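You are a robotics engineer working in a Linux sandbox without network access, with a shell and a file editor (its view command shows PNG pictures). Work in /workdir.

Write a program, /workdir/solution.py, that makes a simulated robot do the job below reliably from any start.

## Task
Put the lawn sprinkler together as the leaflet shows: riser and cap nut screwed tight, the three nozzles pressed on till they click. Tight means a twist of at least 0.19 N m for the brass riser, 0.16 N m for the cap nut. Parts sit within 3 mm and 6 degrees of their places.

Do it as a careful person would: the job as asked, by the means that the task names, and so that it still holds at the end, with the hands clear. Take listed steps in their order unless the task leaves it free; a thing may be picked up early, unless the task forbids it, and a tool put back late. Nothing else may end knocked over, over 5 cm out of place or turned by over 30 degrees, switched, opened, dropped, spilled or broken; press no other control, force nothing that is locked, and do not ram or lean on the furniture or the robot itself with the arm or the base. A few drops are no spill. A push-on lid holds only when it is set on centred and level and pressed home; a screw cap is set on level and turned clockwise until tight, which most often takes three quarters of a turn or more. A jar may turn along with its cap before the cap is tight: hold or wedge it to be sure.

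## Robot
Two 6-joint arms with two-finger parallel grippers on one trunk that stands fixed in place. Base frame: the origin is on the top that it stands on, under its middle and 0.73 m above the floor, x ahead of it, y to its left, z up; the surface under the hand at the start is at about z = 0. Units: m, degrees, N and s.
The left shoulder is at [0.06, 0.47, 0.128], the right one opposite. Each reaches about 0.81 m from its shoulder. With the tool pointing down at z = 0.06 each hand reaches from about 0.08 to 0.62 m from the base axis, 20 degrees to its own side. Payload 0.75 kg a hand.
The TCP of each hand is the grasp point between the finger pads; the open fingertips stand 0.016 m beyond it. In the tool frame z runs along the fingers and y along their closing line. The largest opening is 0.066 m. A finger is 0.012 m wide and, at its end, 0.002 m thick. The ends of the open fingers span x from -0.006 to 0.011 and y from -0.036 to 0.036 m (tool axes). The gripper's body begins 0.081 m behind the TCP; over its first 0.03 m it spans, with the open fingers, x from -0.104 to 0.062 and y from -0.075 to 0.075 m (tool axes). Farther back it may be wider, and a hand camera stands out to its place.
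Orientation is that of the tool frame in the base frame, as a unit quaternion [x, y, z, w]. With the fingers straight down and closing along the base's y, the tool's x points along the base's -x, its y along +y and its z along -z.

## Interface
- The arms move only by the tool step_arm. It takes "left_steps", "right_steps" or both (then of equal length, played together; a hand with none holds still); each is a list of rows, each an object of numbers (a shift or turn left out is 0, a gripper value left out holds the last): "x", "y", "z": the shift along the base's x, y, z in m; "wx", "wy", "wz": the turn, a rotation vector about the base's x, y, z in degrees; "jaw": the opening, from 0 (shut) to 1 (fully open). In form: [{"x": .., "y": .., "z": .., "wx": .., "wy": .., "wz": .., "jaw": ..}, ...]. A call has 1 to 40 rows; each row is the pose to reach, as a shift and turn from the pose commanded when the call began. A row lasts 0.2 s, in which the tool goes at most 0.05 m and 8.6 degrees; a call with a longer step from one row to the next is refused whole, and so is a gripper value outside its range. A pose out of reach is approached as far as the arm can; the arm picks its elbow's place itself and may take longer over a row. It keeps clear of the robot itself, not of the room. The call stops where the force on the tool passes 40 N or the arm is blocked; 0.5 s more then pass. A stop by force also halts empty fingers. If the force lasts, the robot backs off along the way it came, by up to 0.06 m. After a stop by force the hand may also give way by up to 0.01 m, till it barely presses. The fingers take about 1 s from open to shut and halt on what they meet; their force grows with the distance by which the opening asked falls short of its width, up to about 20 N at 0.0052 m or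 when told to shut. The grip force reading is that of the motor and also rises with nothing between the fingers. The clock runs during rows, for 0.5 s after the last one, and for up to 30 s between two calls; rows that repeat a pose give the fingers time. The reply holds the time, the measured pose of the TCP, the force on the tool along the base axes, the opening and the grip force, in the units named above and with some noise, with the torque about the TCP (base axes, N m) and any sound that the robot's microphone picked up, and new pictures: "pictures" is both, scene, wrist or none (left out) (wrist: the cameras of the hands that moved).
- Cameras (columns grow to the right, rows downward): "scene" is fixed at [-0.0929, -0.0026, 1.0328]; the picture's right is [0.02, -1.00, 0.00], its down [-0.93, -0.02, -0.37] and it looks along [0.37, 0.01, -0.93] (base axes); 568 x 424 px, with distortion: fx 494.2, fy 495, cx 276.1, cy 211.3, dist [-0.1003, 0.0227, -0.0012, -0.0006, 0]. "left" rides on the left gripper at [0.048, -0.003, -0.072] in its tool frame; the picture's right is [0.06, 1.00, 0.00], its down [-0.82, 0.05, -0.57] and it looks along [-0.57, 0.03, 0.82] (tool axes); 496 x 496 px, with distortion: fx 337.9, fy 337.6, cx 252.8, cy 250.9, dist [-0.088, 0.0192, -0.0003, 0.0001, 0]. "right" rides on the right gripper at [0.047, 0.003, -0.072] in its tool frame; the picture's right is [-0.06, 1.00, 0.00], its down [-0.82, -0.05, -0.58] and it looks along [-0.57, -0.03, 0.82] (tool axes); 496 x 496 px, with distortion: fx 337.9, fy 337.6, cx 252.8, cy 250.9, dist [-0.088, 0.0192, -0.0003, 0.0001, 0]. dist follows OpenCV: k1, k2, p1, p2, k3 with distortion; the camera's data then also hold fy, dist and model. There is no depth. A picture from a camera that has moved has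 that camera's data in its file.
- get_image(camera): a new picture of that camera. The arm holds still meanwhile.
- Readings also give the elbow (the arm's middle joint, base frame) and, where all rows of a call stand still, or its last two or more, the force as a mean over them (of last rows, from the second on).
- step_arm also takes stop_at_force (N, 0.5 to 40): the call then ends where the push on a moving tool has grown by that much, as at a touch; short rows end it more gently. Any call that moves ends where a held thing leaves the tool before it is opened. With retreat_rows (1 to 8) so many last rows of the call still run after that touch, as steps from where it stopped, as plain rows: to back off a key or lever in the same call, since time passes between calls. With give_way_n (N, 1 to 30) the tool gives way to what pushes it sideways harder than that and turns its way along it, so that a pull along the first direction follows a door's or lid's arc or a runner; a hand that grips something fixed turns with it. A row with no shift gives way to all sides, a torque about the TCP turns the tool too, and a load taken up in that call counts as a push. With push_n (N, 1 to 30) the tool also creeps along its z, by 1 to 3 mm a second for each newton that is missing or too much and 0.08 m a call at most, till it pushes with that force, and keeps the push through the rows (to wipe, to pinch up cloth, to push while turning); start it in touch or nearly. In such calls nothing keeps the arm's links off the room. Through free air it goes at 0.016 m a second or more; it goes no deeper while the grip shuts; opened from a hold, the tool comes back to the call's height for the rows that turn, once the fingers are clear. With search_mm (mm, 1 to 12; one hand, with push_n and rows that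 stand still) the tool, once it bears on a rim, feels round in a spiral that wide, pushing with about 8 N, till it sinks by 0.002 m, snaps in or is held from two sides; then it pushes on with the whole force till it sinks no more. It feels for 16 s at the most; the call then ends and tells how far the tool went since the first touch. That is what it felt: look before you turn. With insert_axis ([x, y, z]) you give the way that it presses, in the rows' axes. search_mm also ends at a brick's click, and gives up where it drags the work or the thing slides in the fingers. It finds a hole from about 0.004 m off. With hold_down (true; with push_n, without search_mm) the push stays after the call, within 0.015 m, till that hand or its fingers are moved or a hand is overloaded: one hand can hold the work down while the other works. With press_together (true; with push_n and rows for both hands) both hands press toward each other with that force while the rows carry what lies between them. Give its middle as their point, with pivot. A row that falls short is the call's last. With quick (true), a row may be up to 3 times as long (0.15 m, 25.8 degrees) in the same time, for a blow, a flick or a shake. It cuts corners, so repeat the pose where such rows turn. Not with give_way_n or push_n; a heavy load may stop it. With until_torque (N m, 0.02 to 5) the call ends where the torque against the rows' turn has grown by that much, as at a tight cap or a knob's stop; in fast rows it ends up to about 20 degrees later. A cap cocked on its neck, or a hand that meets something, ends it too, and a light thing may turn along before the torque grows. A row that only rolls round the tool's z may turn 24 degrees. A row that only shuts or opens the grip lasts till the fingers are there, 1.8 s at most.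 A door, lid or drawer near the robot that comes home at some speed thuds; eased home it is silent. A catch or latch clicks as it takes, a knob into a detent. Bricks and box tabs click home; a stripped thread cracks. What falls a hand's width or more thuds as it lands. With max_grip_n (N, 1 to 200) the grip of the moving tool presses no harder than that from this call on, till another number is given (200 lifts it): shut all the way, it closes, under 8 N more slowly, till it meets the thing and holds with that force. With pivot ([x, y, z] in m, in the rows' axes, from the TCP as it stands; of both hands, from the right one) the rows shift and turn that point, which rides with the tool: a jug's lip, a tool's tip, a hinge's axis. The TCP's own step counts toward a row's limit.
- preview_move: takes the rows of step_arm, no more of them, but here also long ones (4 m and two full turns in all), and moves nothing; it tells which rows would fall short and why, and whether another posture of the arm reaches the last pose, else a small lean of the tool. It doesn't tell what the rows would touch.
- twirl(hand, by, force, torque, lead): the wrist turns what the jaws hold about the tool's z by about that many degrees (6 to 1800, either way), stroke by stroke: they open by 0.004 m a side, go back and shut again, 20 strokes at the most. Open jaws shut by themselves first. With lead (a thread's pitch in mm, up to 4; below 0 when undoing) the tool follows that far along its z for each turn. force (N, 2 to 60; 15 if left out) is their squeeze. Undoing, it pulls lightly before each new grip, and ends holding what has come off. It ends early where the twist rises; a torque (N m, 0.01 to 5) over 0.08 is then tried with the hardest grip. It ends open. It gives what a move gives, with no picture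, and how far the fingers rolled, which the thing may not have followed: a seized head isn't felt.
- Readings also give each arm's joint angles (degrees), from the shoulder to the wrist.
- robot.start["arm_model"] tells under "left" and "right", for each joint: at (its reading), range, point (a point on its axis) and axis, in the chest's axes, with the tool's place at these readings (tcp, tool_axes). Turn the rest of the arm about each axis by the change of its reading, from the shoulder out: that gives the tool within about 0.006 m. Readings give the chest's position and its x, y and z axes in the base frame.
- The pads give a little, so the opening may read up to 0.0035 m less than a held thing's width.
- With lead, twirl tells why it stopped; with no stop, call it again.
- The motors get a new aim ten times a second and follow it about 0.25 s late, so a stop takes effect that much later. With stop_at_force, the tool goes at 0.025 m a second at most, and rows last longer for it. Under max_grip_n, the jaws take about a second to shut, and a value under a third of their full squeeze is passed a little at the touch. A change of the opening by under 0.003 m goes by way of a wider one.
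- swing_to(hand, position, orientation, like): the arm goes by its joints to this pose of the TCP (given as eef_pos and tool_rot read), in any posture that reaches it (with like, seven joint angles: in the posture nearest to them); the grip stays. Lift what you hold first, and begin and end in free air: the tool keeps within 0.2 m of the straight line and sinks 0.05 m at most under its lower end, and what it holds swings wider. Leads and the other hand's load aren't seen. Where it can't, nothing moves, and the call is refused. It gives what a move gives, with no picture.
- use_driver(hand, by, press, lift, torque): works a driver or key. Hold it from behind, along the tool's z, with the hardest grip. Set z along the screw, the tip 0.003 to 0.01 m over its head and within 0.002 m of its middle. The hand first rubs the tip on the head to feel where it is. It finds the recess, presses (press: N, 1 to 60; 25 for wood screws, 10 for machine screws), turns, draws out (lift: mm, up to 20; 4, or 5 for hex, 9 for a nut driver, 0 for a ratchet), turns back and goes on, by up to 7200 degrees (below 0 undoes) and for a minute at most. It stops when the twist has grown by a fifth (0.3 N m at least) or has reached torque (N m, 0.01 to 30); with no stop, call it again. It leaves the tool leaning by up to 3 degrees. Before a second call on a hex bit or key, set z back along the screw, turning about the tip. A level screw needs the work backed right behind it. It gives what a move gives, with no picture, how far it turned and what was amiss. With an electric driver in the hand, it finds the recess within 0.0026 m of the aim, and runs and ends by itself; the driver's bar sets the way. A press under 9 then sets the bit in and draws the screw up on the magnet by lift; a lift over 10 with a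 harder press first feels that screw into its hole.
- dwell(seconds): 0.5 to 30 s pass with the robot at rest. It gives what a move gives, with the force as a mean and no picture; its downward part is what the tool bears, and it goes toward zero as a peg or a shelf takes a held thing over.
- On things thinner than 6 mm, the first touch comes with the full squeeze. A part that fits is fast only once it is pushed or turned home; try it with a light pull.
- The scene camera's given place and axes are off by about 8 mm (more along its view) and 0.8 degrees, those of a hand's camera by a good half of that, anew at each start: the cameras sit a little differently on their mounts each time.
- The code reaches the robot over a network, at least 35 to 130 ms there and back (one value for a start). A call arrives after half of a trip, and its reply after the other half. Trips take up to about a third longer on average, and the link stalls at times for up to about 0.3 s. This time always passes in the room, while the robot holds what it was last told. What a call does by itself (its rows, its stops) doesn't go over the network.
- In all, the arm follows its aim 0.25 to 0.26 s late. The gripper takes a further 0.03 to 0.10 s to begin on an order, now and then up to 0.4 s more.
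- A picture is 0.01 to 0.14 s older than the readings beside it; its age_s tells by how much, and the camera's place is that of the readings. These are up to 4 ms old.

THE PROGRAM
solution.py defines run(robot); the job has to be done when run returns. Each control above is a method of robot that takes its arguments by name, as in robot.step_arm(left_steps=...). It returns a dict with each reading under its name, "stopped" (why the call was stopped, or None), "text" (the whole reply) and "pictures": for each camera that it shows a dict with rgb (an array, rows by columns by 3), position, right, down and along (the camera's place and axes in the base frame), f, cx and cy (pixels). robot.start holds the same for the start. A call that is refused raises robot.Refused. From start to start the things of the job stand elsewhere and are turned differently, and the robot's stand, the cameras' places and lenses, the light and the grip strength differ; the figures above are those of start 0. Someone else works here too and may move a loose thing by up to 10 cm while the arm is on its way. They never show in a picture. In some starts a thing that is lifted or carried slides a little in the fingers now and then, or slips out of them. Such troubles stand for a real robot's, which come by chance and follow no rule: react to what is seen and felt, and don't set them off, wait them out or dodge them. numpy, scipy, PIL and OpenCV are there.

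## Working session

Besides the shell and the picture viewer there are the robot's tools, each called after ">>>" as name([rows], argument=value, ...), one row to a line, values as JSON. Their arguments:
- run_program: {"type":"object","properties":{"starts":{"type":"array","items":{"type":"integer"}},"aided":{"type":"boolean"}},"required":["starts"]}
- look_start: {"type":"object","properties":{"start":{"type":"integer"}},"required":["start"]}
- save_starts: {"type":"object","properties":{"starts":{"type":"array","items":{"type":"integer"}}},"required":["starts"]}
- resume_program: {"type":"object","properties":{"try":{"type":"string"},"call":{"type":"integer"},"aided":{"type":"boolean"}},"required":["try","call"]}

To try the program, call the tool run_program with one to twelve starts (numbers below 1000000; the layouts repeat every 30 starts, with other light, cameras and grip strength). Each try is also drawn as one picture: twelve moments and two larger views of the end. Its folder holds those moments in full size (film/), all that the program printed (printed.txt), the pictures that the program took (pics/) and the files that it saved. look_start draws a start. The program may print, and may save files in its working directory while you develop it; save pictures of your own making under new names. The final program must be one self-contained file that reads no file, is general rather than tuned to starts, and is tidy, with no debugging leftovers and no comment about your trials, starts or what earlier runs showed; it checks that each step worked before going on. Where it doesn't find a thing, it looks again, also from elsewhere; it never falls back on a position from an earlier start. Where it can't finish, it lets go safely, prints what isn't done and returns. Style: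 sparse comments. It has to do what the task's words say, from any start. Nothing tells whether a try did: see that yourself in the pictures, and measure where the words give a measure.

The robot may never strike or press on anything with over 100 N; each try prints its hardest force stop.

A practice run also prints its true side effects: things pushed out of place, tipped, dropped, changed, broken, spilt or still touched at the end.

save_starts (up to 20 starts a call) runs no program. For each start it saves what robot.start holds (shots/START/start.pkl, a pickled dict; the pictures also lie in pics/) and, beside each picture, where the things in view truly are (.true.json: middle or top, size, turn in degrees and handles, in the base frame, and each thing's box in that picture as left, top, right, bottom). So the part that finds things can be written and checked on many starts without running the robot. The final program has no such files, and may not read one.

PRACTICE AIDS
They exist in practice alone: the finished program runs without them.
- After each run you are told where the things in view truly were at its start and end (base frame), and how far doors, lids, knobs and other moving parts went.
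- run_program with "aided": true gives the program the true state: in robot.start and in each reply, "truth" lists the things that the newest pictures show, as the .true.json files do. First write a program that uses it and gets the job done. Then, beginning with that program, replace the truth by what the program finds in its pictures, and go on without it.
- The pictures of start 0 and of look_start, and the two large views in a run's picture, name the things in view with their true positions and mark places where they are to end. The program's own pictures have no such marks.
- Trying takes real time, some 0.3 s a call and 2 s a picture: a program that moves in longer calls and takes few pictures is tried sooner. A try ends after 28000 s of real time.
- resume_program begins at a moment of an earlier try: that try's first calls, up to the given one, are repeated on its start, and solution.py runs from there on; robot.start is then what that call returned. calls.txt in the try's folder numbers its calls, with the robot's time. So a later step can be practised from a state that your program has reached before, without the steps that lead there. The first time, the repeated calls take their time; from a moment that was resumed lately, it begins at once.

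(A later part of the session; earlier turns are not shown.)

```bash
cd /workdir && cat src/70_survey.py src/75_plan.py dev/hooks.py dev/offline.py
```

```text
# ---------------------------------------------------------------- finding things

# Places to look at, in two rounds: ahead of the foot, and from it towards the arm that looks.
STATIONS = [[(0.06, 0.14), (0.15, 0.35), (0.0, 0.35), (-0.14, 0.3), (-0.18, 0.07)],
            [(0.13, 0.0), (0.17, 0.25), (0.16, 0.45), (0.02, 0.32), (-0.06, 0.16), (-0.27, 0.16), (-0.2, 0.4)]]


class Survey(Hands):
    """Calibrates the arms on the sprinkler's foot and finds the loose parts."""

    @property
    def foot(self):
        return self.bench.fitted[0].pose[:3, 3]

    def seek_foot(self, view, expected=None):
        """The best fit of the foot anywhere in this view, with the arm not yet calibrated."""
        points = [point for point, size, _ in view.blobs('green') if 0.09 < size < 0.25]
        points += [] if expected is None else [expected]
        return best([(0.0, None)] + [fit([view], FOOT, pose([*point[:2], BOARD]), (30, 30, 30, 6, 6, 1),
                                         (60, 40, 20, 10), (8, 5, 3, 2, 2)) for point in points])

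    def glance(self, arm, station, turn=0):
        """A view of a place from afar, from whichever side the arm can give it; or None."""
        for distance in (0.36, 0.3):
            for spin in (0, -50, 50, -110, 110):
                view = self.look_at(arm, station, distance, wrap(spin + 50 * turn, 260))
                if view:
                    return view
        return None

    def stations(self, arm, places):
        return [(self.bench.centre + [x, y * arm.outward, 0]) * [1, 1, 0] for x, y in places]

    def find_foot(self):
        for place in [(0, 0), *STATIONS[0]]:
            for arm in self.arms:
                view = self.glance(arm, *self.stations(arm, [place]))
                share, T = self.seek_foot(view) if view else (0, None)
                if share > 0.4:
                    return np.array([*T[:2, 3], BOARD])
        raise Failure('the foot was not found')

    def set_bench(self, foot):
        self.bench.centre = foot
        self.bench.fitted = [Thing(FOOT, pose(foot)), Thing(CONNECTOR, pose(foot + [0.072, 0, 0.012], rot(y=90)))]
        for arm in self.arms:
            arm.elbow_room = max(0.04, 0.172 + foot[1] * arm.outward)

    def prepare(self):
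        ring = np.array([rot(z=angle)[:, 0] for angle in range(30, 331, 5)]) * 0.105
        for _ in range(3):
            foot, sightings, tips, misfit = self.find_foot(), [], {}, np.inf
            for arm in self.arms:
                self.set_bench(foot)
                views, greys = [], []
                for spin, lean, distance in ((0, 30, 0.27), (-85, 0, 0.25), (0, 0, 0.25), (85, 0, 0.25)):
                    view = self.look_at(arm, foot + UP * 0.015, distance, spin, lean)
                    share, T = self.seek_foot(view, foot) if view else (0, None)
                    if share > 0.4:
                        self.note('cal', view, FOOT, T, share, pose(foot))
                        views.append(view)
                        sightings.append((arm, view.q, inv(view.camera) @ T))
                        board = apply(T, ring)
                        greys.append(sample(view.log, view.pixels(board[view.shows(board)])[None])[0])
                if len(views) < 2:
                    break
                grey = np.nanmedian(np.vstack(greys), 0)
                arm.cast, tips[arm] = grey - grey.mean(), find_fingers(views)
                foot, misfit = calibrate(self.arms, sightings, tips, foot)
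                self.log('calibrated', foot * 1e3, misfit, arm.errors * np.r_[[1] * 6, [1e3] * 3, 1, 1, 1, [1e3] * 3])
            if len(tips) == 2 and misfit < 8:
                return self.set_bench(foot)
        raise Failure('the arms could not be calibrated')

    def sight(self, view):
        """Measures where the foot stands now, and moves all that is fitted on it along."""
        if self.load:
            view.hidden = view.hidden | view.silhouette(self.load, view.tool @ self.hold, 6)
        unmasked = view.hidden
        for thing in self.bench.fitted[2:]:
            if thing.part is not SCREEN:
                view.hidden = view.hidden | view.silhouette(thing.part, thing.pose, 5)
        level = pose([*self.foot[:2], BOARD])
        share, T = fit([view], FOOT, level, (3, 3, 1, 0.15, 0.15, 1), (12,), (6, 3, 2, 2))
        if share < 0.45:
            rough = self.seek_foot(view, self.foot)[1]
            if rough is not None:
                level = pose([*rough[:2, 3], BOARD])
                share, T = best([(share, T), fit([view], FOOT, level, (8, 8, 1, 0.15, 0.15, 1), (24, 12), (6, 3, 2, 2))])
        self.note('foot', view, FOOT, T, share, pose(self.foot))
        view.hidden = unmasked
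        if share < 0.25:
            raise Failure('the foot is not where it was')
        shift = pose(T[:3, 3] - self.foot)
        for thing in self.bench.fitted:
            thing.pose = shift @ thing.pose

    def stereo(self, arm, point, distance, turn):
        """Two tool poses that show the point from different sides, if there are any."""
        options = []
        for spin, lean in ((-60, 0), (60, 0), (0, 0), (0, 25), (-110, 0), (110, 0), (-60, 20), (60, 20))[::-1 if turn else 1]:
            T = self.viewpoint(arm, point, distance, spin, lean)
            if T is not None:
                ray = (T @ arm.mount)[:3, 3] - point
                between = point + ray * np.linspace(0.1, 1, 12)[:, None]
                options.append((T, ray, (between[:, 2] < self.bench.furniture(between, 0.006)).any()))
        pairs = [(min(tilt(a[1], b[1]), 30) - 15 * (int(a[2]) + int(b[2])), (a[0], b[0]))
                 for i, a in enumerate(options) for b in options[i + 1:] if tilt(a[1], b[1]) > 12]
        return best(pairs)[1] if pairs else ()

    def examine(self, arm, point, kinds, turn=0):
        """Looks closely at a place, and notes the thing that lies there if it is of one of these kinds."""
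        poses = self.stereo(arm, point, 0.26 if ROTOR in kinds[:1] else 0.19, turn)
        views = [self.look_from(arm, T) for T in sorted(poses, key=lambda T: abs(arm.solve(T) - arm.q).max())]
        if not views or None in views:
            return
        score, T, part = best((*recognise(views, part, point, self.bench.things), part) for part in kinds)
        self.note('examined', views[-1], part, T, score)
        thing = Thing(part, T)
        if score > 1.27 and all(norm(thing.middle - other.middle) > 0.014 for other in self.bench.things):
            self.bench.loose.append(thing)

    def candidates(self, views, kinds):
        """Places where these views may show one of these kinds, the likeliest first: (belief, point, kinds)."""
        found = []
        for view in views:
            for colour in {part.colour for part in kinds}:
                for point, size, outline in view.blobs(colour, self.bench.things):
                    long, short = sorted(cv2.minAreaRect(outline)[1], reverse=True)
                    likeness = {part: 1 - abs(np.log(size / part.width / 1.05)) / 0.55 for part in kinds if part.colour == colour}
                    if (max(likeness.values()) > 0 and long < 2.6 * short and -0.05 < point[0] < self.bench.centre[0] + 0.28
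                            and norm(point - view.eye) < 0.6 and self.bench.furniture(point, -0.012) < 0.07):
                        found.append((point, likeness))
        groups = []
        for point, likeness in sorted(found, key=lambda item: -max(item[1].values())):
            group = next((g for g in groups if norm(g[1] - point) < 0.025 and g[2][0] in likeness), None)
            if group:
                group[0] += max(likeness.values()) / 2
            else:
                order = sorted((part for part in likeness if likeness[part] > -0.3), key=lambda part: -likeness[part])
                groups.append([max(likeness.values()), point, order])
        return sorted(groups, key=lambda group: -group[0])

    def missing(self, wanted):
        left = list(wanted)
        for thing in self.bench.loose:
            if thing.part in left:
                left.remove(thing.part)
        return left

    def scan(self, arm, points, wanted, turn):
        """Looks at these points from above, then closely at whatever might be a missing part."""
        views, tried = [view for view in (self.glance(arm, point, turn) for point in points) if view], []
        for _ in range(12):
            options = [(point, kinds) for _, point, kinds in self.candidates(views, set(self.missing(wanted)))
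                       if norm(point - arm.base) < 0.68 and all(norm(point - other) > 0.02 for other in tried)]
            if not options:
                return
            tried.append(options[0][0])
            self.examine(arm, *options[0], turn)

    def survey(self, wanted, hint=None):
        """Searches the bench till the wanted parts are all known, or all of it has been seen from two sides."""
        rounds = [(arm, self.stations(arm, places), turn) for turn, places in enumerate(STATIONS) for arm in self.arms[::-1]]
        if hint is not None:
            rounds.insert(0, (min(self.arms, key=lambda arm: norm(arm.base - hint) - 0.1 * (arm in self.out)), [hint], 0))
        for arm, points, turn in rounds:
            if self.missing(wanted):
                self.scan(arm, points, wanted, turn)


# ---------------------------------------------------------------- planning

HOVER = 0.03


class Step:
    """A part's way home. The heights are those of its lower end, given in mm over the foot's and kept from the seat.

    top: what it must pass over. entry: where the fit gets close. inside: below this it is in. aim: for the hand.
    """

    def __init__(self, part, seat, top, entry, inside, aim, torque=0):
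        self.part, self.seat, self.torque = part, seat * MM, torque
        self.top, self.entry, self.inside, self.aim = (np.array([top, entry, inside, aim]) - seat) * MM


STEPS = [Step(SCREEN, 26, 43.5, 43.5, 33, 25.5), Step(RISER, 31.6, 52.6, 43.5, 40.5, 35.5, torque=0.19),
         Step(BUSH, 61.6, 110.6, 100, 80, 61), Step(ROTOR, 73.4, 110.6, 100, 85, 73),
         Step(NUT, 99.8, 110.6, 110.6, 110, 107.5, torque=0.16), *[Step(NOZZLE, 86.1, 95.4, 95.4, 88.6, 80)] * 3]


def cheapest(options):
    return min([(np.inf, None), *options], key=lambda option: option[0])


class Planner(Survey):
    """Chooses hands, grips and resting places.

    bare: the spigots that have no nozzle yet. setbacks: how often the present step has gone wrong.
    """

    def __init__(self, robot):
        super().__init__(robot)
        self.bare, self.setbacks = [0, 1, 2], 0

    @property
    def rotor(self):
        return self.bench.fitted[5]

    def targets(self, step):
        return list(self.bare) if step.part is NOZZLE else [0]

    def place(self, step, target):
        out = self.rotor.pose[:3, :3] @ SPIGOTS[target] if step.part is NOZZLE else 0
        return pose(self.foot + UP * step.seat + out)

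    def put_costs(self, arm, step, target, hold):
        """How awkward it is to fit a part that is held like this, for each spin about the part's axis."""
        points, columns = hand_points(opening(step.part)), self.bench.obstacles()
        poses = [spun(self.place(step, target), spin) @ inv(hold) for spin in SPINS]
        return np.array([self.bench.cost(arm, [raised(T, max(step.aim, 0) + 0.008), raised(T, step.top + HOVER)],
                                         points, columns) for T in poses])

    def endings(self, step):
        """The ways to fit a part: arm, grip, and the cost for each spin with which the part may be taken."""
        found = []
        for arm in self.arms:
            for lean in (0, 10, 20, 30):
                grip = grip_frame(step.part, lean)
                costs = np.min([self.put_costs(arm, step, target, inv(grip)) for target in self.targets(step)], 0)
                costs = costs.min() if step.part.round else np.tile(costs.reshape(3, -1).min(0), 3)
                if np.isfinite(costs).any():
                    found.append((arm, grip, costs + lean / 10 * (1 + self.setbacks)))
        return found

    def best_pick(self, thing, ways):
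        """The cheapest of these ways to take the thing: cost, and (arm, thing, grip)."""
        options = []
        for arm, grip, further in ways:
            costs = self.pick_costs(arm, thing, grip) + further
            options.append((costs.min(), (arm, thing, pose(R=rot(z=SPINS[costs.argmin()])) @ grip)))
        return cheapest(options)

    def spots(self, arm, thing, endings):
        """A few free places in this arm's reach, each with the cost of fitting an upright part from there."""
        def stretch(arm, spot):
            return 25 * max(0, abs(norm((spot - arm.base)[:2]) - 0.42) - 0.06)

        def guess(spot, room):
            onward = min(stretch(taker, spot) + np.min(costs) for taker, _, costs in endings)
            return stretch(arm, spot) + onward + 60 * max(0, 0.07 - room) + 2 * norm(spot - thing.middle)

        found = []
        radius = norm(thing.part.points[:, :2], axis=1).max()
        for spot, _ in sorted(self.bench.free_spots(radius, [thing]), key=lambda item: guess(*item))[:40]:
            if len(found) < 5 and all(norm(spot - other) > 0.035 for _, other in found):
                cost = self.best_pick(Thing(thing.part, pose(spot)), endings)[0]
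                found += [(cost, spot)] * int(cost < np.inf)
        return found

    def best_rest(self, arm, part, hold, spots, limit=np.inf):
        """The cheapest way to set a held part down: cost, and the tool's pose.

        A part that cannot be stood up yet is laid down so that the next grip can stand it up.
        """
        def left(angle):
            return tilt(rot(y=angle) @ DOWN @ hold[:3, 2])

        def penalty(angle):
            return abs(angle) / 30 + (left(angle) / 8 if left(angle) < 27 else 12 + abs(left(angle) - 100) / 6)

        def regrip(spot, heading):
            lying = pose(spot, leaning(110, heading)) @ pose(UP * -part.band.mean())
            lying = Thing(part, raised(lying, spot[2] - apply(lying, part.points)[:, 2].min()))
            return self.best_pick(lying, [(arm, grip_frame(part, lean), 0) for lean in (-60, 70)])[0]

        points, columns, found = hand_points(opening(part)), self.bench.obstacles(), (limit, None)
        for angle in sorted(np.arange(-60, 61, 5), key=penalty):
            resting = pose(R=rot(y=angle) @ DOWN)
            resting = pose(-apply(resting @ hold, UP * part.band.mean())) @ resting
            resting = raised(resting, -apply(resting @ hold, part.points)[:, 2].min())
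            for further, spot in spots:
                for spin in SPINS:
                    T, cost = spun(pose(spot), spin) @ resting, further + penalty(angle)
                    if cost < found[0] - 0.3:
                        cost += self.bench.cost(arm, [T, backed(T), raised(T, HOVER)], points, columns)
                        if left(angle) >= 27 and cost < found[0]:
                            cost += regrip(spot, bearing((T @ hold)[:3, 2]))
                        found = cheapest([found, (cost, T)])
        return found

    def best_shift(self, thing, endings, limit):
        """The cheapest way to move the thing to where it is easier to fit: cost, and (arm, thing, grip)."""
        found = (limit, None)
        for arm in self.arms:
            leans = range(-120, 121, 10) if thing.part.round else range(-30, 31, 10)
            picks = [(lean, *self.best_pick(thing, [(arm, grip_frame(thing.part, lean), 0)])) for lean in leans]
            picks = sorted((pick for pick in picks if pick[1] < found[0]), key=lambda pick: abs(pick[0]))
            spots = self.spots(arm, thing, endings) if picks else []
            for _, cost, way in picks:
                rest, T = self.best_rest(arm, thing.part, inv(way[2]), spots, found[0] - cost)
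                if T is not None:
                    found = (cost + rest, way)
        return found

    def plan(self, step):
        """How to take a part for this step next, and whether it can then go straight to its place."""
        things = [thing for thing in self.bench.loose if thing.part is step.part]
        if not things:
            raise Failure(f'no {step.part.name} was found')
        endings = self.endings(step)
        if not endings:
            raise Failure(f'the place of the {step.part.name} is out of reach')
        for self.bench.squeeze in np.arange(0, 0.04, 0.005):
            cost, way = cheapest(self.best_pick(thing, endings) for thing in things)
            shift = cheapest(self.best_shift(thing, endings, cost - 4) for thing in things)[1] if cost > 5 else None
            if shift or way:
                self.log('plan', step.part.name, cost, 'shift' if shift else 'direct', (shift or way)[0].side, tilt(-(shift or way)[2][:3, 2]), 'squeeze', self.bench.squeeze)
                return shift or way, shift is None
        self.bench.squeeze = 0.0
        self.bench.loose.remove(things[0])
        raise Failure(f'the fingers cannot get at the {step.part.name}')




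# ================= dev only =================
import pickle, sys, os, time
np.set_printoptions(precision=2, suppress=True, linewidth=200)
LOG = []; OUT = open('out.txt', 'w'); NOTES = []; VIEWS = []


class Rec:
    def __init__(s, robot):
        s.r = robot; s.start = robot.start; s.Refused = robot.Refused; LOG.append(('start', None, robot.start)); s.truth = {}
        s.keep(robot.start)
    def keep(s, rep):
        for name in {t['name'] for t in rep.get('truth') or []}:
            s.truth[name] = [t for t in rep['truth'] if t['name'] == name]
    def __getattr__(s, name):
        def f(**kw):
            rep = getattr(s.r, name)(**kw); LOG.append((name, kw, rep)); s.keep(rep)
            t = rep.get('text', '')
            extra = [l for l in t.split('\n') if l.startswith(('heard', 'stopped')) or (l and 'pictures' not in kw and not l.startswith(('time_s', 'left_', 'right_', 'chest', 'left joints', 'right joints', 'truth', 'taken')))]
            if extra: log('   text:', ' | '.join(extra)[:400])
            return rep
        return f


def log(*a):
    print(f'[{len(LOG) - 1} {LOG[-1][2].get("time_s", 0):.0f}s]', *[round(float(x), 4) if isinstance(x, float) else x for x in a], file=OUT, flush=True)


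def _note(self, tag, view, part, T, share, guess=None):
    if T is None: return log(tag, part.name, 'NONE')
    d = difference(T, guess) * [1e3, 1e3, 1e3, 1, 1, 1] if guess is not None else ''
    tr = [t for t in LOG[-1][2].get('truth') or [] if t['name'] == TRUE.get(part)]
    tr = min(tr, key=lambda t: norm(t['centre'][:2] - T[:2, 3])) if tr and tag != 'cal' else None
    log(tag, part.name, 'share %.2f' % share, 'pos', T[:3, 3] * 1e3, 'tilt %.1f' % tilt(T[:3, 2]), 'moved', d, f"TRUE {tr['centre'][:2]} {tr['foot_top_z'][0]} t{tr['tilt']} y{tr['yaw']:.0f}" if tr else '')
    VIEWS.append(dict(call=len(LOG) - 1, tag=tag, part=part.name, T=T, share=share, guess=guess, side=view.arm.side, errors=view.arm.errors, cast=view.arm.cast, hold=self.hold,
                      load=self.load and self.load.name, fitted=[(t.part.name, t.pose) for t in self.bench.fitted], loose=[(t.part.name, t.pose) for t in self.bench.loose]))
    sc = 3; im = np.clip((view.rgb[:, :, ::-1] / 255.) ** 0.7 * 255, 0, 255).astype(np.uint8)
    im = cv2.resize(im, None, fx=sc, fy=sc, interpolation=cv2.INTER_CUBIC)
    eye = apply(inv(T), view.eye); X, t, o = part.edges(eye, norm(eye) / 338 * 4); uv = view.pixels(apply(T, X))
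    if not len(uv): return
    for q, k in zip(uv, o): cv2.circle(im, tuple(np.round(((q + .5) * sc - .5) * 16).astype(int)), 22, (0, 255, 0) if k else (255, 0, 255), -1, cv2.LINE_AA, 4)
    uv = np.clip(uv, 0, 495); c = (uv.min(0) + uv.max(0)) / 2; r = np.ptp(uv, axis=0).max() / 2 + 22
    im = cv2.resize(cv2.getRectSubPix(im, (int(r * 2 * sc),) * 2, tuple(c * sc)), (200, 200), interpolation=cv2.INTER_AREA)
    cv2.putText(im, f'{len(LOG) - 1} {tag} {share:.2f}', (3, 13), 0, 0.45, (0, 255, 255), 1); NOTES.append((len(LOG) - 1, tag, im))


def _trace(self, goal, tip, way):
    e = self.miss(goal, tip); u = rot(z=-self.q[0]); left = -e[:3] @ way
    log('   step left %.1f' % (left * 1e3), 'side', (u @ (e[:3] + left * way))[:2] * 1e3, 'turn', u @ e[3:], 'F', self.reply[self.side + '_ft_force'])


Arm.trace = _trace
Arm.log = Bench.log = staticmethod(log)
Hands.note = _note
Hands.log = staticmethod(log)
PARTS = {p.name: p for p in (FOOT, SCREEN, RISER, BUSH, ROTOR, NUT, NOZZLE, CONNECTOR, SPIGOT)}
TRUE = {FOOT: 'sprinkler foot', SCREEN: 'grit screen', RISER: 'brass riser', BUSH: 'bearing bush', ROTOR: 'three-arm rotor', NUT: 'cap nut', NOZZLE: 'arm nozzle'}


def _checkpoint(job):
    log('CHECKPOINT', job.done)


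Job.checkpoint = _checkpoint


def _finish():
    pickle.dump(LOG, open('log.pkl', 'wb')); pickle.dump((NOTES, VIEWS), open('notes.pkl', 'wb'))


_inner_run = run


def run(robot):
    import threading, signal, traceback
    def late(*a): raise KeyboardInterrupt('watchdog')
    try:
        signal.signal(signal.SIGALRM, late); signal.alarm(int(LIMIT))
    except Exception as e:
        print('no alarm', e)
    def kill():
        threading.Event().wait(LIMIT + 45); sys.stdout.flush(); os._exit(3)
    threading.Thread(target=kill, daemon=True).start()
    t0 = time.time()
    try:
        _inner_run(Rec(robot))
    except BaseException:
        log(traceback.format_exc()); print(traceback.format_exc()[-700:])
    finally:
        print('calls', len(LOG), 'real %.0f' % (time.time() - t0), 'cpu %.0f' % time.process_time()); _finish()
import pickle,glob,sys,os,json,time
import numpy as np
np.set_printoptions(precision=4, suppress=True, linewidth=170)
for f in sorted(glob.glob('/workdir/src/*.py')): exec(compile(open(f).read(),f,'exec'))
def loadrun(run,start): return pickle.load(open(glob.glob(f'/workdir/runs/{run}_start{start}/log.pkl')[0],'rb'))
class Fake:
    def __init__(s,start): s.start=start
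def replay_views(L,arms=None):
    arms=arms or {h:Arm(Fake(L[0][2]),h) for h in SHOULDER}; out=[]
    for n,kw,r in L[1:]:
        if 'left_eef_pos' in r:
            for h,a in arms.items(): a.q=read_joints(h,r); a.width=r[h+'_grip_width']
        for c,p in (r.get('pictures') or {}).items():
            if c in arms: v=View(arms[c],p); v.truth=r.get('truth'); out.append(v)
    return arms,out
def grid(ims,cols,f='/workdir/view/a.png'):
    ims=list(ims)
    while len(ims)%cols: ims.append(ims[0]*0)
    cv2.imwrite(f,np.vstack([np.hstack(ims[i:i+cols]) for i in range(0,len(ims),cols)]))
def bgr(v): return np.clip((v.rgb[:,:,::-1]/255.)**0.7*255,0,255).astype(np.uint8)
def draw(v,items,sc=2,crop=None,text=None):
    im=cv2.resize(bgr(v),None,fx=sc,fy=sc,interpolation=cv2.INTER_CUBIC); U=[]
    for part,T in items:
        eye=apply(inv(T),v.eye); X,t,o=part.edges(eye,norm(eye)/338*4); uv=v.pixels(apply(T,X)); U.append(uv)
        for q,k in zip(uv,o): cv2.circle(im,tuple(np.round(((q+.5)*sc-.5)*16).astype(int)),16,(0,255,0) if k else (255,0,255),-1,cv2.LINE_AA,4)
    if crop:
        uv=np.clip(U[0],0,495); c=(uv.min(0)+uv.max(0))/2; r=np.ptp(uv,axis=0).max()/2+14
        im=cv2.resize(cv2.getRectSubPix(im,(int(r*2*sc),int(r*2*sc)),tuple(c*sc)),(crop,crop),interpolation=cv2.INTER_AREA)
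    if text: cv2.putText(im,text,(3,13),0,0.42,(0,255,255),1)
    return im
Bench.log=Arm.log=staticmethod(lambda *a:None)
```

```bash
cd /workdir && for s in 374 375; do echo "=== $s"; grep -v "step left\| cal \|text: stops\|coloured\|twist" runs/027_start$s/out.txt | awk '/CHECKPOINT 5/{f=1} f' | grep "SEAT\|SETBACK\|heard\|rotor turned\|CHECK\|spigot" | cut -c1-190 | head -70; done
```

```text
=== 374
[584 963s] CHECKPOINT 5
[597 982s] spigot spigot share 0.77 pos [327.51 202.15  86.  ] tilt 0.0 moved [ 6.44  4.34  0.1   0.    0.04 -5.  ] 
[600 984s] spigot spigot share 0.65 pos [327.5  202.32  85.93] tilt 0.0 moved [-0.13  0.37  0.03 -0.03 -0.    0.  ] 
[608 991s] SEAT nozzle [ 1.26 -0.68  6.03] inside 2.5 tilt 0.4214
[610 993s] spigot spigot share 0.75 pos [335.92 205.85  86.02] tilt 0.0 moved [ 8.23  3.87  0.12  0.    0.05 -5.  ] 
[614 997s] spigot spigot share 0.69 pos [336.06 206.15  85.94] tilt 0.0 moved [ 0.19  0.16  0.04 -0.03  0.    0.  ] 
[622 1004s] SEAT nozzle [ 2.83 -1.47  5.33] inside 2.5 tilt 0.1353
[624 1006s] spigot spigot share 0.61 pos [338.95 207.47  85.94] tilt 0.0 moved [ 2.86  1.4   0.04  0.03  0.02 -2.5 ] 
[630 1011s] spigot spigot share 0.66 pos [338.83 207.31  85.95] tilt 0.0 moved [-0.21  0.07  0.05 -0.03 -0.02 -0.  ] 
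[636 1016s] SEAT nozzle [ 2.57 -0.22  5.61] inside 2.5 tilt 0.684
[638 1018s] spigot spigot share 0.60 pos [342.5  208.42  85.97] tilt 0.1 moved [ 3.62  1.24  0.07  0.05  0.03 -2.5 ] 
[641 1021s] spigot spigot share 0.62 pos [342.34 208.4   85.97] tilt 0.0 moved [-0.16 -0.04  0.07 -0.01  0.01 -0.  ] 
[648 1027s] SEAT nozzle [ 2.02 -0.02  5.66] inside 2.5 tilt 0.3974
[650 1029s] spigot spigot share 0.76 pos [344.56 209.03  85.98] tilt 0.0 moved [ 2.22  0.64  0.08  0.02  0.04 -2.5 ] 
[654 1033s] spigot spigot share 0.68 pos [344.63 208.86  85.94] tilt 0.0 moved [ 0.08 -0.21  0.04  0.01 -0.02  0.  ] 
[661 1039s]    text: heard: snap
[663 1041s] SEAT nozzle [ 2.78  0.91 -4.13] inside 2.5 tilt 1.585
[665 1043s] rotor turned -16.6123
[670 1048s] CHECKPOINT 6
[681 1064s] spigot spigot share 0.77 pos [326.04  64.41  85.88] tilt 0.0 moved [ 0.25  0.76 -0.03  0.02 -0.01 -0.  ] 
[685 1067s] spigot spigot share 0.67 pos [325.9   64.64  85.94] tilt 0.0 moved [ 0.26  0.89  0.04  0.03 -0.01  0.  ] 
[694 1075s] SEAT nozzle [ 0.87 -1.38 -2.51] inside 2.5 tilt 0.9784
[695 1076s]    text: heard: snap
[697 1078s] rotor turned 0.7018
[701 1082s] CHECKPOINT 7
[768 1213s] spigot spigot share 0.68 pos [447.06 132.92  85.94] tilt 0.0 moved [ 0.14 -0.37  0.04  0.01  0.01 -0.  ] 
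[771 1215s] spigot spigot share 0.61 pos [446.74 133.05  85.91] tilt 0.1 moved [-0.19  0.13  0.    0.04  0.03 -0.  ] 
[780 1223s] SEAT nozzle [-0.02 -1.88 -3.62] inside 2.5 tilt 0.4029
[789 1231s] SETBACK nozzle the nozzle did not click
[875 1379s] spigot spigot share 0.75 pos [442.97 155.74  84.92] tilt 0.0 moved [-1.09  1.58  0.03  0.    0.03  2.5 ] 
[880 1383s] spigot spigot share 0.75 pos [442.89 155.61  84.86] tilt 0.0 moved [-0.64 -0.3  -0.03 -0.01  0.01  0.  ] 
[888 1390s] SEAT nozzle [ 1.56 -1.22  0.62] inside 2.5 tilt 1.1235
[889 1391s]    text: heard: snap
[891 1393s] rotor turned 15.9832
[896 1398s] CHECKPOINT 8
=== 375
[501 790s] CHECKPOINT 5
[513 808s] spigot spigot share 0.49 pos [325.99 200.26  86.05] tilt 0.0 moved [ 0.17  0.3   0.06  0.05 -0.01  0.  ] 
[516 811s] spigot spigot share 0.54 pos [325.51 199.69  86.03] tilt 0.0 moved [-0.57 -0.42  0.04  0.02  0.    0.  ] 
[524 818s] SEAT nozzle [ 1.48 -0.78  4.67] inside 2.5 tilt 1.6229
[526 820s] spigot spigot share 0.55 pos [321.75 197.59  86.02] tilt 0.0 moved [-3.72 -2.17  0.03  0.01  0.    2.5 ] 
[529 822s] spigot spigot share 0.54 pos [321.32 197.23  86.04] tilt 0.0 moved [-0.5  -0.24  0.05  0.03 -0.    0.  ] 
[537 829s] SEAT nozzle [ 2.28 -1.94  5.08] inside 2.5 tilt 0.21
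[539 831s] spigot spigot share 0.56 pos [317.51 194.56  86.03] tilt 0.0 moved [-3.86 -2.6   0.04  0.03  0.    2.5 ] 
[544 835s] spigot spigot share 0.59 pos [316.93 194.45  86.01] tilt 0.0 moved [-0.67  0.01  0.02 -0.02 -0.04 -0.  ] 
[551 841s]    text: heard: snap
[553 842s] SEAT nozzle [ 0.74 -0.91 -4.47] inside 2.5 tilt 2.4434
[555 844s] rotor turned 7.9316
[560 849s] CHECKPOINT 6
[571 865s] spigot spigot share 0.61 pos [327.14  61.05  85.97] tilt 0.1 moved [-0.46  0.21 -0.02 -0.02 -0.07 -0.  ] 
[575 868s] spigot spigot share 0.62 pos [327.29  61.4   86.02] tilt 0.0 moved [ 0.13  0.31  0.02 -0.03 -0.01  0.  ] 
[584 876s] SEAT nozzle [-0.1  -0.25 -8.45] inside 2.5 tilt 0.3316
[593 883s] SETBACK nozzle the nozzle did not click
[643 971s] spigot spigot share 0.65 pos [369.56  51.64  84.99] tilt 0.0 moved [ 0.41  1.42  0.01 -0.02 -0.    0.  ] 
[647 975s] spigot spigot share 0.66 pos [369.73  51.49  84.94] tilt 0.0 moved [ 0.1   1.25 -0.04 -0.03 -0.02 -0.  ] 
[656 982s]    text: heard: snap
[658 984s] SEAT nozzle [ 1.6  -1.26 -3.83] inside 2.5 tilt 1.1073
[660 986s] rotor turned 33.9925
[664 990s] CHECKPOINT 7
[732 1095s] spigot spigot share 0.63 pos [432.5  175.02  84.94] tilt 0.1 moved [ 0.68 -0.14 -0.04 -0.05  0.04  0.  ] 
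[735 1098s] spigot spigot share 0.73 pos [432.75 174.99  85.  ] tilt 0.0 moved [ 0.65  0.23  0.02 -0.02  0.02  0.  ] 
[744 1105s] SEAT nozzle [ 0.07  0.05 -7.33] inside 2.5 tilt 0.1705
[753 1112s] SETBACK nozzle the nozzle did not click
[800 1188s] spigot spigot share 0.59 pos [411.32 196.31  84.92] tilt 0.0 moved [-0.36  0.68  0.05 -0.05 -0.    0.  ] 
[803 1191s] spigot spigot share 0.67 pos [411.41 196.41  84.91] tilt 0.1 moved [ 0.29  0.39  0.03 -0.09 -0.02  0.  ] 
[812 1198s] SEAT nozzle [ 2.92 -1.74 -1.09] inside 2.5 tilt 1.5138
[813 1199s]    text: heard: snap
[815 1200s] rotor turned 52.7044
[819 1204s] CHECKPOINT 8
```

```bash
cd /workdir && for d in runs/027_*; do echo "== $d"; grep "SEAT nozzle\|heard\|SETBACK\|rotor turned" $d/out.txt | cut -c1-130 | sed 's/inside 2.5 //' ; done | grep -v "^$" | head -220
```

```text
== runs/027_start362
[415 655s] SEAT nozzle [ 0.84 -0.36  6.09] tilt 0.6278
[431 669s]    text: heard: snap
[432 670s] SEAT nozzle [ 0.69 -0.31 -3.63] tilt 0.4956
[434 671s] rotor turned 10.5939
[461 707s] SEAT nozzle [0.99 1.32 3.16] tilt 0.4385
[475 719s] SEAT nozzle [2.58 2.99 5.07] tilt 1.1942
[490 732s] SEAT nozzle [3.53 2.54 4.08] tilt 1.4219
[503 743s]    text: heard: snap
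[504 744s] SEAT nozzle [ 0.23  1.17 -4.12] tilt 0.7613
[506 745s] rotor turned -0.5102
[536 778s] SEAT nozzle [ 1.67  2.76 -0.44] tilt 0.3036
[539 780s]    text: heard: snap
[541 782s] rotor turned 0.639
== runs/027_start364
[474 737s]    text: heard: snap
[476 738s] SEAT nozzle [ 0.63  0.91 -4.48] tilt 1.3047
[478 740s] rotor turned 0.445
[505 774s] SEAT nozzle [ 2.15 -2.38  4.6 ] tilt 0.3432
[522 788s] SEAT nozzle [ 1.63 -3.35 -0.75] tilt 1.0762
[524 790s]    text: heard: snap
[526 791s] rotor turned 1.6125
[607 919s]    text: heard: snap
[608 920s] SEAT nozzle [ 1.04  0.21 -3.47] tilt 0.5507
[610 922s] rotor turned 1.5976
== runs/027_start366
[82 176s] SETBACK grit screen the grit screen is not where it was
[518 786s] SEAT nozzle [0.04 0.65 6.38] tilt 0.6824
[530 796s] SEAT nozzle [-0.04  1.84  6.13] tilt 0.7676
[544 808s]    text: heard: snap
[546 809s] SEAT nozzle [-0.42  1.06 -3.33] tilt 1.1371
[548 811s] rotor turned -20.4518
[578 844s] SEAT nozzle [1.32 0.56 0.28] tilt 1.6551
[582 847s]    text: heard: snap
[584 848s] rotor turned -19.3872
[613 884s]    text: heard: snap
[614 885s] SEAT nozzle [ 0.31  0.71 -4.78] tilt 2.5412
[616 887s] rotor turned -0.3302
== runs/027_start368
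[548 847s] SEAT nozzle [ 0.5  -0.97  5.18] tilt 0.652
[563 860s] SEAT nozzle [ 0.55 -2.55 -1.76] tilt 0.2956
[564 861s]    text: heard: snap
[566 862s] rotor turned -2.3988
[596 902s] SEAT nozzle [1.13 1.7  5.8 ] tilt 1.3881
[612 916s]    text: heard: snap
[614 918s] SEAT nozzle [ 0.49  0.35 -4.4 ] tilt 1.0437
[616 919s] rotor turned 7.6834
[671 993s] SEAT nozzle [ 1.15 -0.67  5.54] tilt 0.3548
[685 1005s] SEAT nozzle [ 3.31 -1.54  5.21] tilt 0.9745
[699 1017s]    text: heard: snap
[701 1018s] SEAT nozzle [ 0.7   0.71 -3.58] tilt 0.3134
[703 1020s] rotor turned -6.3337
== runs/027_start369
[115 202s] SETBACK brass riser the brass riser is not in the fingers
[285 457s] SETBACK bearing bush the bearing bush is not where it was
[376 569s] SETBACK cap nut the fingers cannot get at the cap nut
[399 607s] SETBACK cap nut the fingers cannot get at the cap nut
[423 652s] SETBACK cap nut the fingers cannot get at the cap nut
[447 693s] SETBACK cap nut the fingers cannot get at the cap nut
[471 738s] SETBACK cap nut the fingers cannot get at the cap nut
[495 785s] SETBACK cap nut the fingers cannot get at the cap nut
[519 830s] SETBACK cap nut the fingers cannot get at the cap nut
[719 1154s] SEAT nozzle [ 3.31 -2.83  4.21] tilt 0.9797
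[733 1166s] SEAT nozzle [ 0.66 -2.25 -0.34] tilt 0.4898
[735 1167s]    text: heard: snap
[737 1169s] rotor turned 8.6783
[764 1197s]    text: heard: snap
[766 1199s] SEAT nozzle [ 1.83 -0.26 -4.56] tilt 1.512
[768 1200s] rotor turned -0.4424
[795 1229s] SEAT nozzle [ 0.34 -1.85 -2.03] tilt 0.7193
[796 1230s]    text: heard: snap
[798 1232s] rotor turned -1.6479
== runs/027_start370
[566 915s] SEAT nozzle [ 2.6  -1.78  4.17] tilt 1.0065
[580 927s]    text: heard: snap
[582 929s] SEAT nozzle [ 0.32  0.19 -4.39] tilt 0.6048
[584 931s] rotor turned -6.5024
[614 963s] SEAT nozzle [ 2.17 -2.36  1.96] tilt 10.8568
[627 975s] SEAT nozzle [ 1.   -1.3   6.41] tilt 0.2328
[643 989s] SEAT nozzle [ 0.14 -0.39  5.89] tilt 0.2302
[657 1002s]    text: heard: snap
[659 1004s] SEAT nozzle [-0.36 -1.09 -4.04] tilt 0.8984
[661 1005s] rotor turned -12.7933
[716 1084s] SEAT nozzle [ 0.88 -1.21  5.96] tilt 1.6524
[732 1098s] SEAT nozzle [ 0.3   0.38 -0.75] tilt 1.7902
[733 1099s]    text: heard: snap
[735 1100s] rotor turned -3.693
== runs/027_start372
[305 485s] SETBACK cap nut the cap nut has shifted in the fingers
[476 769s] SEAT nozzle [1.07 1.97 5.51] tilt 1.5933
[490 782s] SEAT nozzle [0.19 1.31 6.14] tilt 0.5041
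[506 796s]    text: heard: snap
[507 797s] SEAT nozzle [-0.26  0.57 -3.02] tilt 0.8233
[509 799s] rotor turned -6.8692
[566 886s]    text: heard: snap
[568 888s] SEAT nozzle [ 0.88 -0.74 -5.17] tilt 1.0041
[570 890s] rotor turned -0.84
[608 940s] SEAT nozzle [ 0.7   0.2  11.64] tilt 0.6817
[620 951s] SEAT nozzle [-0.03  0.24 10.55] tilt 0.1177
[637 966s] SEAT nozzle [0.12 1.06 6.75] tilt 0.5793
[658 984s] SEAT nozzle [1.4  1.63 5.21] tilt 1.4327
[660 987s] SETBACK nozzle the nozzle has shifted in the fingers
[706 1058s] SEAT nozzle [ 1.03 -2.64 -0.86] tilt 1.3274
[707 1059s]    text: heard: snap
[709 1061s] rotor turned -8.1108
== runs/027_start374
[164 302s] SETBACK brass riser the brass riser is not where it was
[608 991s] SEAT nozzle [ 1.26 -0.68  6.03] tilt 0.4214
[622 1004s] SEAT nozzle [ 2.83 -1.47  5.33] tilt 0.1353
[636 1016s] SEAT nozzle [ 2.57 -0.22  5.61] tilt 0.684
[648 1027s] SEAT nozzle [ 2.02 -0.02  5.66] tilt 0.3974
[661 1039s]    text: heard: snap
[663 1041s] SEAT nozzle [ 2.78  0.91 -4.13] tilt 1.585
[665 1043s] rotor turned -16.6123
[694 1075s] SEAT nozzle [ 0.87 -1.38 -2.51] tilt 0.9784
[695 1076s]    text: heard: snap
[697 1078s] rotor turned 0.7018
[780 1223s] SEAT nozzle [-0.02 -1.88 -3.62] tilt 0.4029
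[789 1231s] SETBACK nozzle the nozzle did not click
[888 1390s] SEAT nozzle [ 1.56 -1.22  0.62] tilt 1.1235
[889 1391s]    text: heard: snap
[891 1393s] rotor turned 15.9832
== runs/027_start375
[77 164s] SETBACK grit screen the grit screen is not where it was
[147 248s] SETBACK brass riser the brass riser has shifted in the fingers
[338 533s] SETBACK bearing bush the bearing bush is not seen on its place
[524 818s] SEAT nozzle [ 1.48 -0.78  4.67] tilt 1.6229
[537 829s] SEAT nozzle [ 2.28 -1.94  5.08] tilt 0.21
[551 841s]    text: heard: snap
[553 842s] SEAT nozzle [ 0.74 -0.91 -4.47] tilt 2.4434
[555 844s] rotor turned 7.9316
[584 876s] SEAT nozzle [-0.1  -0.25 -8.45] tilt 0.3316
[593 883s] SETBACK nozzle the nozzle did not click
[656 982s]    text: heard: snap
[658 984s] SEAT nozzle [ 1.6  -1.26 -3.83] tilt 1.1073
[660 986s] rotor turned 33.9925
[744 1105s] SEAT nozzle [ 0.07  0.05 -7.33] tilt 0.1705
[753 1112s] SETBACK nozzle the nozzle did not click
[812 1198s] SEAT nozzle [ 2.92 -1.74 -1.09] tilt 1.5138
[813 1199s]    text: heard: snap
[815 1200s] rotor turned 52.7044
== runs/027_start377
[531 761s] SEAT nozzle [ 0.79  1.25 -4.77] tilt 0.9603
[532 762s]    text: heard: snap
[534 764s] rotor turned 0.5922
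[564 795s] SEAT nozzle [ 2.07  1.82 -0.98] tilt 0.145
[566 797s]    text: heard: snap
[568 798s] rotor turned -2.3429
[599 834s] SEAT nozzle [ 0.77  3.21 -0.7 ] tilt 0.3318
[603 837s]    text: heard: snap
[605 839s] rotor turned 4.8142
== runs/027_start378
[474 710s] SEAT nozzle [2.13 1.35 4.89] tilt 2.5174
[488 722s]    text: heard: snap
[490 724s] SEAT nozzle [-0.72  1.05 -4.23] tilt 0.2147
[492 726s] rotor turned 3.8616
[520 754s] SEAT nozzle [1.53 1.39 5.04] tilt 1.4779
[534 766s]    text: heard: snap
[536 767s] SEAT nozzle [ 1.03 -0.88 -3.86] tilt 0.7482
[538 769s] rotor turned 4.6745
[569 800s] SEAT nozzle [1.2  2.39 0.67] tilt 0.2108
[572 802s]    text: heard: snap
[574 804s] rotor turned 2.321
== runs/027_start380
[527 799s] SETBACK nozzle the nozzle is not where it was
[564 854s]    text: heard: snap
[566 855s] SEAT nozzle [ 1.37  0.41 -3.57] tilt 1.2215
[568 857s] rotor turned -0.7205
[596 892s]    text: heard: snap
[598 894s] SEAT nozzle [-0.38  1.29 -3.41] tilt 1.7406
[600 896s] rotor turned -0.3596
[683 1025s] SEAT nozzle [ 0.26 -1.48  5.3 ] tilt 0.2789
[698 1038s] SEAT nozzle [-0.02 -1.01 -0.05] tilt 0.4793
[700 1040s]    text: heard: snap
[702 1041s] rotor turned -0.3419
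```

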